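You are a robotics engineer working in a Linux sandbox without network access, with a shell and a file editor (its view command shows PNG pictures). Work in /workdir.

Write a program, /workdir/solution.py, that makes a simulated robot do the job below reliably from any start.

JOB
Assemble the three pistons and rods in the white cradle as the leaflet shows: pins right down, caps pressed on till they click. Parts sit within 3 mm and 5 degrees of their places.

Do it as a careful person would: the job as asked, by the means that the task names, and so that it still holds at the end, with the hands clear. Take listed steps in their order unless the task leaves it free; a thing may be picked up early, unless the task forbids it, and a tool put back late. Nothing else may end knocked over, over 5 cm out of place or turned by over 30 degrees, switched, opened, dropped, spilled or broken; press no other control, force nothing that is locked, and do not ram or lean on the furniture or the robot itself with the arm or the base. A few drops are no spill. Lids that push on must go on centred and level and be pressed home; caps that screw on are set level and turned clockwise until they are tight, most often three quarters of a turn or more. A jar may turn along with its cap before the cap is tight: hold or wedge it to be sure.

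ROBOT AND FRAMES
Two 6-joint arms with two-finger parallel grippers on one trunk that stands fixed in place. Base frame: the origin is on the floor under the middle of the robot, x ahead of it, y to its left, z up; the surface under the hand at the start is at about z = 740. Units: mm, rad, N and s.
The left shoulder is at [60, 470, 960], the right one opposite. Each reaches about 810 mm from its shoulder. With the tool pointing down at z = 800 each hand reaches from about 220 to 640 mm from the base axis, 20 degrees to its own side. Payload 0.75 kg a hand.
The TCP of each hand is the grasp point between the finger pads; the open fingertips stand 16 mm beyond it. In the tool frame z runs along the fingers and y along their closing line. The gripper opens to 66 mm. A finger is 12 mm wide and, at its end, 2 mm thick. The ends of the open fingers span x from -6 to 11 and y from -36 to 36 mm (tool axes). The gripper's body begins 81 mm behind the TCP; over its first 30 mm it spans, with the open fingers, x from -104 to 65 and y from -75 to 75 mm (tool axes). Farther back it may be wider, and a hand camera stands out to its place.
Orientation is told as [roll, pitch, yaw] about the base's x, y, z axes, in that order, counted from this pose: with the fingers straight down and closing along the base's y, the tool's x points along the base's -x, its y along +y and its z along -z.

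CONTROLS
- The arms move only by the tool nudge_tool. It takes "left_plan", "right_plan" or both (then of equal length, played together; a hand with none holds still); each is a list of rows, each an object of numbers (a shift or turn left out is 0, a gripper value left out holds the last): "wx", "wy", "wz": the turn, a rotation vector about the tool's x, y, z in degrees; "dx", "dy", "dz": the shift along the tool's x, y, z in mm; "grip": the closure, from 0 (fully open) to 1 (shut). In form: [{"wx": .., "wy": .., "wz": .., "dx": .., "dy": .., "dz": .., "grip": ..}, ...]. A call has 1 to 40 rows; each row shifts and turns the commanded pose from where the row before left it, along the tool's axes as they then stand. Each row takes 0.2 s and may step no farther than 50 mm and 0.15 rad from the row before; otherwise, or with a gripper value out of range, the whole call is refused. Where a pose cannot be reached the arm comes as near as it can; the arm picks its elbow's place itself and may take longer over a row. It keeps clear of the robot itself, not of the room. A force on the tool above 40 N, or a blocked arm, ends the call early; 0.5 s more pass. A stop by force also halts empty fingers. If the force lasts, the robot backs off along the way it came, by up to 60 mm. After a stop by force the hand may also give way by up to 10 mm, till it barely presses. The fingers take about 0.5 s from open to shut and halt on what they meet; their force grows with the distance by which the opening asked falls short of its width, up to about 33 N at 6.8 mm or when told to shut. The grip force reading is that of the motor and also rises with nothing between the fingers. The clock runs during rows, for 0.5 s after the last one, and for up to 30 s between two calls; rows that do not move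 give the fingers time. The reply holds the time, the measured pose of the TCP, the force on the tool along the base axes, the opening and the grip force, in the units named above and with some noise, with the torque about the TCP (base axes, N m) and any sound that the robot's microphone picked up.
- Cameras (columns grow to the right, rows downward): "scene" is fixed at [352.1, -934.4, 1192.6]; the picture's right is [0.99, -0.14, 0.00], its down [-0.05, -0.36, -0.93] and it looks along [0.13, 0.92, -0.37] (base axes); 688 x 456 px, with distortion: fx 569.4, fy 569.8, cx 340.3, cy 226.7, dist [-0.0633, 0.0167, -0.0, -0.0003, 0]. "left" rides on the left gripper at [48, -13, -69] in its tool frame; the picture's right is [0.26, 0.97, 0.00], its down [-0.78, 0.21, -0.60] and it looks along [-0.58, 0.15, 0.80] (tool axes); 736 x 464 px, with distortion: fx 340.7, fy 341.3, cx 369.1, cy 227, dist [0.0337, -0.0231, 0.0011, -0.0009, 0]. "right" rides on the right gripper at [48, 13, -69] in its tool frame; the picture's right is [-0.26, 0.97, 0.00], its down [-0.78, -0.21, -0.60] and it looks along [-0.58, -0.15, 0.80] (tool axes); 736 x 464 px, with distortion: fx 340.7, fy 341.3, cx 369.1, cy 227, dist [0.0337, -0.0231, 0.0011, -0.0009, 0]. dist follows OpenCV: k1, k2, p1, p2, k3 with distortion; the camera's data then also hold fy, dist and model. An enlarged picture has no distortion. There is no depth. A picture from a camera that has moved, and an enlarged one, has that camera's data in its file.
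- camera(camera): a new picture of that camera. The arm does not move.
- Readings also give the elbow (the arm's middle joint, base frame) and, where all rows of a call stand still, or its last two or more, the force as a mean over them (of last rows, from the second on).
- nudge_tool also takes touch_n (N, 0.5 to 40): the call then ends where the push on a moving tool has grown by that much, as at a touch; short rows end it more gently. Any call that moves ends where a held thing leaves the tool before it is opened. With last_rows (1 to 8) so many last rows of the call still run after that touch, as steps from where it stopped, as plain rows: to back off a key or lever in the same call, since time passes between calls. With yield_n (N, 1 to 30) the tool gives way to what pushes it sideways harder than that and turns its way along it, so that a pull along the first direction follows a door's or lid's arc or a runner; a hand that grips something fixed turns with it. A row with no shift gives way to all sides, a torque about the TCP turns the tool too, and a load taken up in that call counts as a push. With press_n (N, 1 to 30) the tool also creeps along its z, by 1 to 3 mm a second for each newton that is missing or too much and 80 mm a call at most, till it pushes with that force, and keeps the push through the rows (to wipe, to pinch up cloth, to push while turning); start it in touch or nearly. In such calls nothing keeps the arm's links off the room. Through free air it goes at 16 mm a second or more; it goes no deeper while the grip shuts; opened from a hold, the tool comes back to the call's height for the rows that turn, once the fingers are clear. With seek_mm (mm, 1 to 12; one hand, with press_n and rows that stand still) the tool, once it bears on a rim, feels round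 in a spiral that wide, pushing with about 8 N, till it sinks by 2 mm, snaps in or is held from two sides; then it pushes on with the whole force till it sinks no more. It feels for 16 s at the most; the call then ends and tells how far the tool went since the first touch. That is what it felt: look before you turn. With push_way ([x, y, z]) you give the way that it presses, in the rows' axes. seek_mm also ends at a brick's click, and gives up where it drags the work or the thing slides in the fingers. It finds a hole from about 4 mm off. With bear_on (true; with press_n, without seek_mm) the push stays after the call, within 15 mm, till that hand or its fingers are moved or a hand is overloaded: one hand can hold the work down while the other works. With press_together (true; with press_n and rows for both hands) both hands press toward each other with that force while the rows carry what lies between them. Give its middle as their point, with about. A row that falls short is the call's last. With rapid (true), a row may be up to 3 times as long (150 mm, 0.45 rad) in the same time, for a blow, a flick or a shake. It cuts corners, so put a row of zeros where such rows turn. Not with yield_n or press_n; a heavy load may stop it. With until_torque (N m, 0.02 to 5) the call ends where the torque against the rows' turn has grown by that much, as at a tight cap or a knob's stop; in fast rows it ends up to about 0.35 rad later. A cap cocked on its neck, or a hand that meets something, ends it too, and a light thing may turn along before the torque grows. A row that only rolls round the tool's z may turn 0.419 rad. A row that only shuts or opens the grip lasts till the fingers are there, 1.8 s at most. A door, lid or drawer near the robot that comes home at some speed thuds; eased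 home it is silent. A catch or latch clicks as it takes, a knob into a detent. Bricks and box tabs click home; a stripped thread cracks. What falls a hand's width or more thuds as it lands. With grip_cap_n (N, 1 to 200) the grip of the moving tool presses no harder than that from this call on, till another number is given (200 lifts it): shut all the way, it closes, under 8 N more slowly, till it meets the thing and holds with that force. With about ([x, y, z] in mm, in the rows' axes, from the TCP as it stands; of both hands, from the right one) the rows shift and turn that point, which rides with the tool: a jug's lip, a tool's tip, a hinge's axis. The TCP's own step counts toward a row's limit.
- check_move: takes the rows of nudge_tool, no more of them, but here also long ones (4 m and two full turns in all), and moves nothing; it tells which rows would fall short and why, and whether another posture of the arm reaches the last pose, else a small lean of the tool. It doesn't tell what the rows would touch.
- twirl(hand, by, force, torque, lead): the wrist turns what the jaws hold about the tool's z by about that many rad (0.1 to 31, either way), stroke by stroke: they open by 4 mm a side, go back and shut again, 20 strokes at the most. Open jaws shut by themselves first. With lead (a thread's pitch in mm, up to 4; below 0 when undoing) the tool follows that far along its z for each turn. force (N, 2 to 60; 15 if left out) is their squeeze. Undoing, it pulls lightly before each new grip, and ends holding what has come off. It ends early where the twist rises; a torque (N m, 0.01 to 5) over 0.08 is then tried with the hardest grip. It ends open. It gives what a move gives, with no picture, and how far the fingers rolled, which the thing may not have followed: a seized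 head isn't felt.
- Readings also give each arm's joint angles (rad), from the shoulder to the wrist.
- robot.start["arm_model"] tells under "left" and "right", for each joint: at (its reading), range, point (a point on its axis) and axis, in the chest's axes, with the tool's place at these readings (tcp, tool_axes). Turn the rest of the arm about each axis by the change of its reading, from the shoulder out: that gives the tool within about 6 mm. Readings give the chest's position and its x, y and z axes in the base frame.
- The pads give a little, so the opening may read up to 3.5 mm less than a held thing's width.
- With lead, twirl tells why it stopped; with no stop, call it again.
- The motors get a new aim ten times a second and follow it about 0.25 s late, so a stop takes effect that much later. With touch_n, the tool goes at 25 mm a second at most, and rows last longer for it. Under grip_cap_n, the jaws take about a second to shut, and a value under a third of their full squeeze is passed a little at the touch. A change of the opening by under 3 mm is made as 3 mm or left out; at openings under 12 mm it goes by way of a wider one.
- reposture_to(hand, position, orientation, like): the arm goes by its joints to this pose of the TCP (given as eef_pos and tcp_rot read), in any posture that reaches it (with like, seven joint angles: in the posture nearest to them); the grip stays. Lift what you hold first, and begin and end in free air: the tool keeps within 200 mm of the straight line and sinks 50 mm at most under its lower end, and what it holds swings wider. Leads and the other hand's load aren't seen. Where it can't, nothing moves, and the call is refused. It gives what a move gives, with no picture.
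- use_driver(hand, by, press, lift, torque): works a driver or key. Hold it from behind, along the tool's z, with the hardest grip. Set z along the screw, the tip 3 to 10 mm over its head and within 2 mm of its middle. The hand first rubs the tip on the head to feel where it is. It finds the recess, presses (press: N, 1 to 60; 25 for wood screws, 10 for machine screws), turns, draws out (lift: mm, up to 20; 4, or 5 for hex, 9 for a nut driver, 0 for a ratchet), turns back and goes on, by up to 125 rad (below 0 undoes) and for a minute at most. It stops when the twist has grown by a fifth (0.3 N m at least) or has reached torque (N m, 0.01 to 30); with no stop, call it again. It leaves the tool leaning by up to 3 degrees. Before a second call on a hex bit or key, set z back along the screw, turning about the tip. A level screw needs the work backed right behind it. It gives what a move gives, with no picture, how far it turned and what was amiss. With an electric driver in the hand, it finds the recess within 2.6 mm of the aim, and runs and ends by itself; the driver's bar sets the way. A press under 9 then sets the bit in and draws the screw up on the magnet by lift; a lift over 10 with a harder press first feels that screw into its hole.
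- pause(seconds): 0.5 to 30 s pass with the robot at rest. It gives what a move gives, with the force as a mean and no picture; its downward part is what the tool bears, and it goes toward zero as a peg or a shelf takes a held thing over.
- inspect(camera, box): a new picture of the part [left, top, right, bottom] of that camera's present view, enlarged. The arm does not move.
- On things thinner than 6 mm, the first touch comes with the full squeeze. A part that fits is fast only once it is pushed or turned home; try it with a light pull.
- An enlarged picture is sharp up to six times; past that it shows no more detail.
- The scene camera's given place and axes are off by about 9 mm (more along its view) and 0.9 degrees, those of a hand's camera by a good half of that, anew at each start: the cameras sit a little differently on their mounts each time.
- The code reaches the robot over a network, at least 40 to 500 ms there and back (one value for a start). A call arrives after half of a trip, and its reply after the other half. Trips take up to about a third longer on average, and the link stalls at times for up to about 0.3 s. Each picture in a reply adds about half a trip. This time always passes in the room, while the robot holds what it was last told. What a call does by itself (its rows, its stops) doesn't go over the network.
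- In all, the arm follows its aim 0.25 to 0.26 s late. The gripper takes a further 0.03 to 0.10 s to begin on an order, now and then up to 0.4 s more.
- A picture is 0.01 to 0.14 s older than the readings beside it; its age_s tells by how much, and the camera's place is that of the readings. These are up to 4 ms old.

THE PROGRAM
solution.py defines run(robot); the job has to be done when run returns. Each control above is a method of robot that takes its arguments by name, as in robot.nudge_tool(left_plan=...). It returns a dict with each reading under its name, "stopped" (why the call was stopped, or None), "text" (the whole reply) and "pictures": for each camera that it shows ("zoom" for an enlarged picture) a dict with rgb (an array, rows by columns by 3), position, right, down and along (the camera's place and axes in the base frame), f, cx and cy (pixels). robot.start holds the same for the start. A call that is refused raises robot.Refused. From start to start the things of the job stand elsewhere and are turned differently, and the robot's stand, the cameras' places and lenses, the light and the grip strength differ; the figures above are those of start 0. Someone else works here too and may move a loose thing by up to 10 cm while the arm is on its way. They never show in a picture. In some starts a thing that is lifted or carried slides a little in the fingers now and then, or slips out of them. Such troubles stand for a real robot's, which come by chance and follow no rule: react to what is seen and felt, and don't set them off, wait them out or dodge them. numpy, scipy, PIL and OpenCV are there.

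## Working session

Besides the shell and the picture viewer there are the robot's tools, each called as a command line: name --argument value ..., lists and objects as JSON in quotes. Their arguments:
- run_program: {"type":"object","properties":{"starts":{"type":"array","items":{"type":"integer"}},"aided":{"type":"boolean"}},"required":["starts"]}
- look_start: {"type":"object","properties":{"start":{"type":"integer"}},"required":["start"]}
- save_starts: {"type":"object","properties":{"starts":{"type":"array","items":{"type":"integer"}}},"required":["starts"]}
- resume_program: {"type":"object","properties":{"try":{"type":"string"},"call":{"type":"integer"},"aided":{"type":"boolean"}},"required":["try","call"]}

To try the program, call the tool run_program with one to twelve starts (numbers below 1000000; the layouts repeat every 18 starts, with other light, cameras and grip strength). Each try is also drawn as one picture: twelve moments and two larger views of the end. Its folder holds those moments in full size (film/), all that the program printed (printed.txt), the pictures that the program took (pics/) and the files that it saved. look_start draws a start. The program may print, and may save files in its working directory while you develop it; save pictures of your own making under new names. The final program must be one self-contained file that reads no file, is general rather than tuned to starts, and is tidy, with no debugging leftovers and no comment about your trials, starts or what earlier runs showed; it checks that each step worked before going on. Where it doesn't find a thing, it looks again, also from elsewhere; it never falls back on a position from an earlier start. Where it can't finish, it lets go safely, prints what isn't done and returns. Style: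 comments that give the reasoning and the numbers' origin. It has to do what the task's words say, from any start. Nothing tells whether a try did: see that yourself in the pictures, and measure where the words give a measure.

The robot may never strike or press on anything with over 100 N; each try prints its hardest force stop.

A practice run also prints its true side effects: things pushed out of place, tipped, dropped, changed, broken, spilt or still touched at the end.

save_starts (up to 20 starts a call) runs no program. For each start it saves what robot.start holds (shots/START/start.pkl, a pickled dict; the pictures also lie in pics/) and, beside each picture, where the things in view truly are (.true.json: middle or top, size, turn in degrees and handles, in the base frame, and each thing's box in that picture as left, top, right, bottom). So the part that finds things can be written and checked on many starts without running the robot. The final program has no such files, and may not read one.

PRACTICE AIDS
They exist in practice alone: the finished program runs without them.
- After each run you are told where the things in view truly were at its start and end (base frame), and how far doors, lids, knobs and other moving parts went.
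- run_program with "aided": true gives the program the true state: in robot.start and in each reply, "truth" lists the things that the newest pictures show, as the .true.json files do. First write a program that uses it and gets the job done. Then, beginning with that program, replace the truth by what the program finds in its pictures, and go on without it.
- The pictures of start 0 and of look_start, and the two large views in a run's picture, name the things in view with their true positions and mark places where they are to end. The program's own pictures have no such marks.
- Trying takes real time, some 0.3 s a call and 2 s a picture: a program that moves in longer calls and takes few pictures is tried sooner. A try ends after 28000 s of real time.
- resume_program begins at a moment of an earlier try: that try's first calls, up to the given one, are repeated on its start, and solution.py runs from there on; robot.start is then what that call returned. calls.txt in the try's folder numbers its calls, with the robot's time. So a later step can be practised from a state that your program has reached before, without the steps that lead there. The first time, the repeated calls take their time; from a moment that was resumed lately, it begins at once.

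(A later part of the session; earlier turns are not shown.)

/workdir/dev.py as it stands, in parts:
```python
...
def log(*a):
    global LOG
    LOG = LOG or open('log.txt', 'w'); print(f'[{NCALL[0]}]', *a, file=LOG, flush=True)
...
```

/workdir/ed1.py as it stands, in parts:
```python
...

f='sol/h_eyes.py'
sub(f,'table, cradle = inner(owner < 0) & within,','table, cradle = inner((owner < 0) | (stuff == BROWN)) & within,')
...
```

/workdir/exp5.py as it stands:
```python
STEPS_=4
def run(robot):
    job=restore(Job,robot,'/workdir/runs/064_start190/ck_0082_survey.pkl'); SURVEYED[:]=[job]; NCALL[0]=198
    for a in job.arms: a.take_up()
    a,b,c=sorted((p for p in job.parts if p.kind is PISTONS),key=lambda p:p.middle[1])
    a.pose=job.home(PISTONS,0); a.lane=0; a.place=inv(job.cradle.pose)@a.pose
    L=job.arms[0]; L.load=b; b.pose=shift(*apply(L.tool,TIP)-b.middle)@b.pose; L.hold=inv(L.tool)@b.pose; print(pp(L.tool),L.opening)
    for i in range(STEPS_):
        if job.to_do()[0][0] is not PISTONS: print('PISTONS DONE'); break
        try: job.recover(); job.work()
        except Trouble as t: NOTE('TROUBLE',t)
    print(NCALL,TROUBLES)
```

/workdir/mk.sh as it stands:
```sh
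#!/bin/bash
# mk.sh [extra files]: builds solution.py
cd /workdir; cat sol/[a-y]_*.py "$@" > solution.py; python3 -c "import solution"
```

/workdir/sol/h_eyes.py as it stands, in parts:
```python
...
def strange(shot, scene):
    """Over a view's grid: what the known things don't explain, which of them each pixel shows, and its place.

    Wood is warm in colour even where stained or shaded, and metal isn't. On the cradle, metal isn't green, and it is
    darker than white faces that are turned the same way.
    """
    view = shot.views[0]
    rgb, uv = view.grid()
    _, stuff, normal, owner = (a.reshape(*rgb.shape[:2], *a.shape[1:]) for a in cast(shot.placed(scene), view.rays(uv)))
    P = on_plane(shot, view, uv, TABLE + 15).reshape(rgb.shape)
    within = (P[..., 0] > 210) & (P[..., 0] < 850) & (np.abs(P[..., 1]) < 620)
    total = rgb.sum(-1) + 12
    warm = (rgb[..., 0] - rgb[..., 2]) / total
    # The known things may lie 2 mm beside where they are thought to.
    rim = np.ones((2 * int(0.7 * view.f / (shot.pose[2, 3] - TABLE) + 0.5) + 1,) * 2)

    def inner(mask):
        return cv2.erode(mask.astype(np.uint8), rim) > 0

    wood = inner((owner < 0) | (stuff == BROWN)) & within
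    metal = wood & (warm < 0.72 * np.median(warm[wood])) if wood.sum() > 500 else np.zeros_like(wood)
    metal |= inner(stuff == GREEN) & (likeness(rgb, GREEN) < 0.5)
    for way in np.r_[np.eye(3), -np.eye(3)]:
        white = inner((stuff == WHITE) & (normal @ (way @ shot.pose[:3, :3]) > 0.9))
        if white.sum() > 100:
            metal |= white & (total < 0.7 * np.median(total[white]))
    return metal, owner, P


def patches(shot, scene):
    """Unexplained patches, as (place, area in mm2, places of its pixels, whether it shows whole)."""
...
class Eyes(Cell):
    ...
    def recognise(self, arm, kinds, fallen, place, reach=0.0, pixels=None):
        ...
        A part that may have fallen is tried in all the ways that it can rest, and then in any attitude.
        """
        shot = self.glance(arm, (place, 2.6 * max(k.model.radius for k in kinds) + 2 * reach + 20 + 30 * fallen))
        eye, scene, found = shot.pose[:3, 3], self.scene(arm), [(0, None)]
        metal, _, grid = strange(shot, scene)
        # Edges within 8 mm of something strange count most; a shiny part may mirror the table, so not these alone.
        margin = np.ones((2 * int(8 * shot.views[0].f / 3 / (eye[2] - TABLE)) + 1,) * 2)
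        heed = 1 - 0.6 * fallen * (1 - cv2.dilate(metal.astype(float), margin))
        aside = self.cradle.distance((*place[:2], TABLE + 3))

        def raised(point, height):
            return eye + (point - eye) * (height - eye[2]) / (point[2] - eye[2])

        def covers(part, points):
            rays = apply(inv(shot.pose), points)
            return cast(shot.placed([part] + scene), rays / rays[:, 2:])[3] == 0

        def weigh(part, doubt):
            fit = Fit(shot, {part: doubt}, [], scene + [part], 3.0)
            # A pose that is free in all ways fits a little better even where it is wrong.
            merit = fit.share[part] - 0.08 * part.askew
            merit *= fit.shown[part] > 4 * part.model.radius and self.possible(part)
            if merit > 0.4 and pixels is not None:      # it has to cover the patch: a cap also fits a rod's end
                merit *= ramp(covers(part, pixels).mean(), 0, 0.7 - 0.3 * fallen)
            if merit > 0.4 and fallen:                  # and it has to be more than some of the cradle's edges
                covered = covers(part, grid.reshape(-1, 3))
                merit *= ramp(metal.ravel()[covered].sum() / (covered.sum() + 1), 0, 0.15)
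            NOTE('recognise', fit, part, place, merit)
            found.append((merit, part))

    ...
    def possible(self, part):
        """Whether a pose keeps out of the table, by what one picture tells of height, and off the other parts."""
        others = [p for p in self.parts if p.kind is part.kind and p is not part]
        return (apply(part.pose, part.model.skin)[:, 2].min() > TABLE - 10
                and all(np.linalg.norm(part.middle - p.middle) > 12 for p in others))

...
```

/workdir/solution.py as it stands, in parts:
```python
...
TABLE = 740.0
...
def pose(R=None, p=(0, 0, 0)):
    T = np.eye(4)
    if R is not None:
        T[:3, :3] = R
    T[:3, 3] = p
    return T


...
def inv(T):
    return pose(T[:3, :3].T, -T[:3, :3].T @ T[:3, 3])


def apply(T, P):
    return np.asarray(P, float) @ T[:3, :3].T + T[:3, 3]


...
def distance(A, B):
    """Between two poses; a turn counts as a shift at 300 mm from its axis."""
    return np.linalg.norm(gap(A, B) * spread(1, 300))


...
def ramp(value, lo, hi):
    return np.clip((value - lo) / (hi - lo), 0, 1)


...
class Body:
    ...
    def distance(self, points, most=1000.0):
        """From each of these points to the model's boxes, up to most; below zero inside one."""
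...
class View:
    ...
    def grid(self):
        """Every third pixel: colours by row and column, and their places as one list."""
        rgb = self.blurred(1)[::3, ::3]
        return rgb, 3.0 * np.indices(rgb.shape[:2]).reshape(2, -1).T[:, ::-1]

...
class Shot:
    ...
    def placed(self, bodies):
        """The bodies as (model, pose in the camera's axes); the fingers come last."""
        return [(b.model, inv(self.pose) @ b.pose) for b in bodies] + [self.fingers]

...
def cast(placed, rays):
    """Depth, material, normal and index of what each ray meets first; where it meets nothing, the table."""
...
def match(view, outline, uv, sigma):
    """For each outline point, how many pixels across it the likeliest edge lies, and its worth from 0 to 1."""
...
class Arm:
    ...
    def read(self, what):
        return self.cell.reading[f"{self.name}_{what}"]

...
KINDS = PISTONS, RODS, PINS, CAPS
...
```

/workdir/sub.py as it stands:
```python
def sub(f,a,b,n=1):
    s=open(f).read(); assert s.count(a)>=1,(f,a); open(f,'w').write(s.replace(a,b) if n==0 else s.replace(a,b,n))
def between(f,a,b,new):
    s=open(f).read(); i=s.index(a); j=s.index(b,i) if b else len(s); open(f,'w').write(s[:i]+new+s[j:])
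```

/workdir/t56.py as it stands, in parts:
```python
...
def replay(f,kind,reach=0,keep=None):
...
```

View /tmp/m.png

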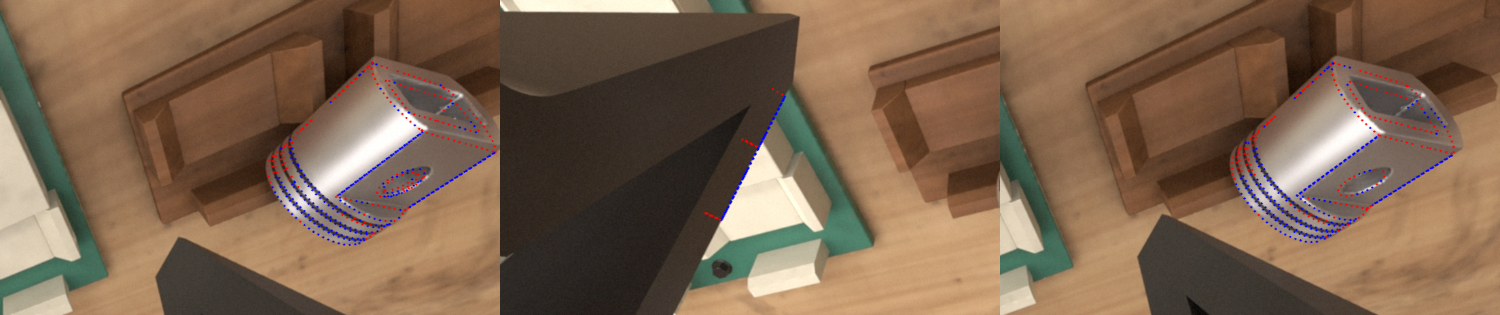

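```bash
cd /workdir && cp solution.py sol_old_dev.py && python3 - <<'E'
from sub import *
f='sol/h_eyes.py'
sub(f,'''            metal |= white & (total < 0.7 * np.median(total[white]))
    return metal, owner, P
''','''            metal |= white & (total < 0.7 * np.median(total[white]))
    # The fingers pass 30 mm from the lens, where the millimetre by which their model is off is 0.04 rad.
    fingers = cv2.dilate((owner == len(scene)).astype(np.uint8), np.ones((2 * int(0.04 * view.f / 3) + 1,) * 2))
    return metal & (fingers == 0), owner, P
''')
sub(f,"aside = self.cradle.distance((*place[:2], TABLE + 3))","aside = min(b.distance((*place[:2], TABLE + 3)) for b in (self.cradle, *self.racks))")
sub(f,'''        def covers(part, points):
            rays = apply(inv(shot.pose), points)
            return cast(shot.placed([part] + scene), rays / rays[:, 2:])[3] == 0
''','''        def covers(part, points, hidden_too=False):
            rays = apply(inv(shot.pose), points.reshape(-1, 3))
            return cast(shot.placed([part] + scene)[:1 if hidden_too else None], rays / rays[:, 2:])[3] == 0
''')
sub(f,'''            # A pose that is free in all ways fits a little better even where it is wrong.
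            merit = fit.share[part] - 0.08 * part.askew
            merit *= fit.shown[part] > 4 * part.model.radius and self.possible(part)
''','''            # A pose that is free in all ways fits better even where it is wrong: by 0.08 with the usual nine radii of
            # edges in view, and by less with more.
            edges = fit.shown[part] / part.model.radius
            merit = fit.share[part] - 0.72 / edges * part.askew if edges > 4 and self.possible(part) else 0
''')
sub(f,'''            if merit > 0.4 and fallen:                  # and it has to be more than some of the cradle's edges
                covered = covers(part, grid.reshape(-1, 3))
                merit *= ramp(metal.ravel()[covered].sum() / (covered.sum() + 1), 0, 0.15)
''','''            if merit > 0.4 and fallen:                  # and to be more than the cradle's edges, or a finger's
                covered = covers(part, grid)
                merit *= ramp(metal.ravel()[covered].sum() / (covered.sum() + 1), 0, 0.15)
                merit *= ramp(covered.sum() / (covers(part, grid, True).sum() + 1), 0.2, 0.4)
''')
E
./mk.sh dev.py exp5.py; python3 t56.py 065_start190 piston 613 270 786 204 212 215 222 225 226 & 
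cat > t57.py <<'E'
"""regression: replays the views in which a fallen part was found"""
import re; from t56 import *
for f in sorted(glob.glob('runs/04[1258]*/log.txt')+glob.glob('runs/05[457]*/log.txt')+glob.glob('runs/06[02]*/log.txt'))[int(sys.argv[1])::2]:
    L=open(f).read().split('\n'); k=0
    for l in L:
        m=re.match(r'\[(\d+)\] found (\w+) \[([^\]]*)\]',l)
        if m and os.path.exists(p:=f[:-7]+'rec%04d.pkl'%int(m[1])) and (k:=k+1)<=5:
            old=max(float(x.split('merit ')[1][:4]) for x in L if x.startswith(f'[{m[1]}] rec'))
            try: me,part,fit,place,t=replay(p,next(k for k in KINDS if k.name==m[2]))
            except Exception as e: print('ERR',p,repr(e)[:50]); continue
            d=np.linalg.norm(part.pose[:3,3]-np.array(m[3].split(),float)) if part else -1
            print('OK' if me>old-0.03 and 0<=d<6 else 'DIFF',f[5:18],m[1],m[2],old,round(me,2),round(d),flush=True)
E
wait
```

```text
204 [577. 213. 770.] 0.75 18s shown 1169 [-3.  3. -1.] [591.3 288.4 793.8] [166.5  20.9 -38.7]
212 [652. 267. 755.] 0.55 12s shown 572 [ 17.  -3. -15.] [650.7 267.7 755. ] [  -6.6  -37.  -178.3]
215 [636. 261. 755.] 0.51 16s shown 533 [-1.  2. -2.] [627.6 265.4 764.7] [114.  -47.6 156.8]
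222 [631. 275. 755.] 0.52 16s shown 226 [ -5.   1. -13.] [607.8 270.7 747.3] [-114.   -89.9  106. ]
225 [639. 275. 755.] 0.45 16s shown 902 [ 32. -20. -21.] [664.3 234.3 758.8] [180.  -14.9 139.7]
226 [589. 119. 755.] 0.35 14s shown 610 [ -17. -132.  -12.] [611.4 132.1 754.3] [ 52.1 -49.2 159. ]
```

```bash
cd /workdir && export OMP_NUM_THREADS=1 OPENBLAS_NUM_THREADS=1; (timeout 570 python3 t57.py 0 > /tmp/r0.txt 2>&1 & timeout 570 python3 t57.py 1 > /tmp/r1.txt 2>&1; wait); cat /tmp/r[01].txt | grep -c OK; cat /tmp/r[01].txt | grep -v OK | head -30
```

```text
88
DIFF 041_start5/lo 211 piston 0.88 0.82 8
DIFF 042_start15/l 164 piston 0.71 0.38 65
DIFF 041_start12/l 260 piston 0.6 0.61 22
DIFF 041_start3/lo 403 piston 0.59 0.37 6
DIFF 042_start19/l 650 pin 0.69 0.46 0
DIFF 042_start19/l 656 pin 0.73 0.4 0
DIFF 054_start148/ 554 rod 0.69 0.6 0
DIFF 055_start155/ 503 pin 0.84 0.81 1
DIFF 062_start178/ 661 pin 0.87 0.84 1
```

```bash
cd /workdir && ls && cat t56.py && cat t57.py && cat exp5.py && diff -r sol sol_bak10
```

```text
caps.py
cr.pkl
cr2.pkl
dev.py
dimfit.py
dry.py
ed1.py
ed10.py
ed11.py
ed2.py
ed3.py
ed4.py
ed5.py
ed6.py
ed7.py
ed8.py
ed9.py
exp.py
exp2.py
exp3.py
exp4.py
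exp5.py
fg.pkl
final.py
final_v2.py
final_v3.py
final_v4.py
geo.py
grasps.py
kin0.pkl
kin11.pkl
kin4.pkl
lab.py
lab2.py
layouts.pkl
lg.sh
log.pkl
m.png
mk.sh
mont.py
parts.pkl
pics
pics.py
picsof.py
pushes.py
recal.py
rods.py
runs
shots
sim.py
sol
sol_bak1
sol_bak10
sol_bak2
sol_bak3
sol_bak4
sol_bak5
sol_bak6
sol_bak7
sol_bak8
sol_bak9
sol_old_dev.py
solution.py
src
start0
sub.py
t1.py
t10.py
t11.py
t12.py
t13.py
t14.py
t15.py
t16.py
t17.py
t18.py
t2.py
t20.py
t21.py
t22.py
t3.py
t30.py
t31.py
t32.py
t33.py
t34.py
t35.py
t36.py
t37.py
t38.py
t39.py
t4.py
t40.py
t41.py
t42.py
t43.py
t44.py
t45.py
t46.py
t47.py
t48.py
t5.py
t50.py
t51.py
t52.py
t53.py
t54.py
t55.py
t56.py
t57.py
t6.py
t7.py
t8.py
t9.py
viz
063 final_v4 (190-201): 11/12; 190 gave up: piston askew on rack between seats at [613,270,786]
NOTE: solution.py is a DEV build now; final_v4.py is the last good final (cp to solution.py if nothing better)
exp5.py: resume 063_start190 call 198 (piston dropped on rack)
"""t56.py RUN KIND x y z [calls]: replays saved recognise views"""
import sys,glob; from solution import *; import solution as S
class R: start={}
S.log=lambda *a:None
def replay(f,kind,reach=0,keep=None):
    d=pickle.load(open(f,'rb')); pickle.dump(d['state'],open(f'/tmp/st{os.getpid()}.pkl','wb')); job=restore(Job,R,f'/tmp/st{os.getpid()}.pkl'); s=d['shot']
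    shot=Shot(s['pose'],[View(v) for v in s['views']],(Model(finger_solids(s['opening'])),inv(s['mount'])))
    job.glance=lambda *a:shot; job.scene=lambda arm:[job.cradle,*job.parts,*job.racks]
    fits={}
    S.NOTE=lambda w,*a: fits.__setitem__(a[1],a[0]) if w=='recognise' else None
    pixels=None
    if abs(d['place'][2]-770)<0.01: reach=35
    else:
        ps=[p for p in patches(shot,job.scene(None)) if p[1]>20]
        if ps: pixels=min(ps,key=lambda p:np.linalg.norm(p[0]-d['place']))[2]
    t=time.time(); m,p=job.recognise(None,[kind],True,d['place'],reach,pixels)
    return m,p,fits.get(p),d['place'],time.time()-t
if __name__=='__main__':
    run,kind=sys.argv[1],next(k for k in KINDS if k.name==sys.argv[2]); true=np.array(sys.argv[3:6],float); ims=[]
    for n in sys.argv[6:]:
        m,p,fit,place,t=replay(f'runs/{run}/rec{int(n):04d}.pkl',kind)
        print(n,place.round(),'%.2f %.0fs'%(m,t),*([] if not p else ['shown %d'%fit.shown[p],(p.middle-true).round(),pp(p.pose)]))
        if p: ims.append(cv2.resize(overlay(fit)[0],(500,315)))
    ims+=[ims[0]*0]*(-len(ims)%3); cv2.imwrite('/tmp/m.png',np.vstack([np.hstack(ims[i:i+3]) for i in range(0,len(ims),3)]))
"""regression: replays the views in which a fallen part was found"""
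import re; from t56 import *
for f in sorted(glob.glob('runs/04[1258]*/log.txt')+glob.glob('runs/05[457]*/log.txt')+glob.glob('runs/06[02]*/log.txt'))[int(sys.argv[1])::2]:
    L=open(f).read().split('\n'); k=0
    for l in L:
        m=re.match(r'\[(\d+)\] found (\w+) \[([^\]]*)\]',l)
        if m and os.path.exists(p:=f[:-7]+'rec%04d.pkl'%int(m[1])) and (k:=k+1)<=5:
            old=max(float(x.split('merit ')[1][:4]) for x in L if x.startswith(f'[{m[1]}] rec'))
            try: me,part,fit,place,t=replay(p,next(k for k in KINDS if k.name==m[2]))
            except Exception as e: print('ERR',p,repr(e)[:50]); continue
            d=np.linalg.norm(part.pose[:3,3]-np.array(m[3].split(),float)) if part else -1
            print('OK' if me>old-0.03 and 0<=d<6 else 'DIFF',f[5:18],m[1],m[2],old,round(me,2),round(d),flush=True)
STEPS_=4
def run(robot):
    job=restore(Job,robot,'/workdir/runs/064_start190/ck_0082_survey.pkl'); SURVEYED[:]=[job]; NCALL[0]=198
    for a in job.arms: a.take_up()
    a,b,c=sorted((p for p in job.parts if p.kind is PISTONS),key=lambda p:p.middle[1])
    a.pose=job.home(PISTONS,0); a.lane=0; a.place=inv(job.cradle.pose)@a.pose
    L=job.arms[0]; L.load=b; b.pose=shift(*apply(L.tool,TIP)-b.middle)@b.pose; L.hold=inv(L.tool)@b.pose; print(pp(L.tool),L.opening)
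    for i in range(STEPS_):
        if job.to_do()[0][0] is not PISTONS: print('PISTONS DONE'); break
        try: job.recover(); job.work()
        except Trouble as t: NOTE('TROUBLE',t)
    print(NCALL,TROUBLES)
diff -r sol/h_eyes.py sol_bak10/h_eyes.py
50,52c50
<     # The fingers pass 30 mm from the lens, where the millimetre by which their model is off is 0.04 rad.
<     fingers = cv2.dilate((owner == len(scene)).astype(np.uint8), np.ones((2 * int(0.04 * view.f / 3) + 1,) * 2))
<     return metal & (fingers == 0), owner, P
---
>     return metal, owner, P
86c84
<         aside = min(b.distance((*place[:2], TABLE + 3)) for b in (self.cradle, *self.racks))
---
>         aside = self.cradle.distance((*place[:2], TABLE + 3))
91,93c89,91
<         def covers(part, points, hidden_too=False):
<             rays = apply(inv(shot.pose), points.reshape(-1, 3))
<             return cast(shot.placed([part] + scene)[:1 if hidden_too else None], rays / rays[:, 2:])[3] == 0
---
>         def covers(part, points):
>             rays = apply(inv(shot.pose), points)
>             return cast(shot.placed([part] + scene), rays / rays[:, 2:])[3] == 0
97,100c95,97
<             # A pose that is free in all ways fits better even where it is wrong: by 0.08 with the usual nine radii of
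<             # edges in view, and by less with more.
<             edges = fit.shown[part] / part.model.radius
<             merit = fit.share[part] - 0.72 / edges * part.askew if edges > 4 and self.possible(part) else 0
---
>             # A pose that is free in all ways fits a little better even where it is wrong.
>             merit = fit.share[part] - 0.08 * part.askew
>             merit *= fit.shown[part] > 4 * part.model.radius and self.possible(part)
103,104c100,101
<             if merit > 0.4 and fallen:                  # and to be more than the cradle's edges, or a finger's
<                 covered = covers(part, grid)
---
>             if merit > 0.4 and fallen:                  # and it has to be more than some of the cradle's edges
>                 covered = covers(part, grid.reshape(-1, 3))
106d102
<                 merit *= ramp(covered.sum() / (covers(part, grid, True).sum() + 1), 0.2, 0.4)
```

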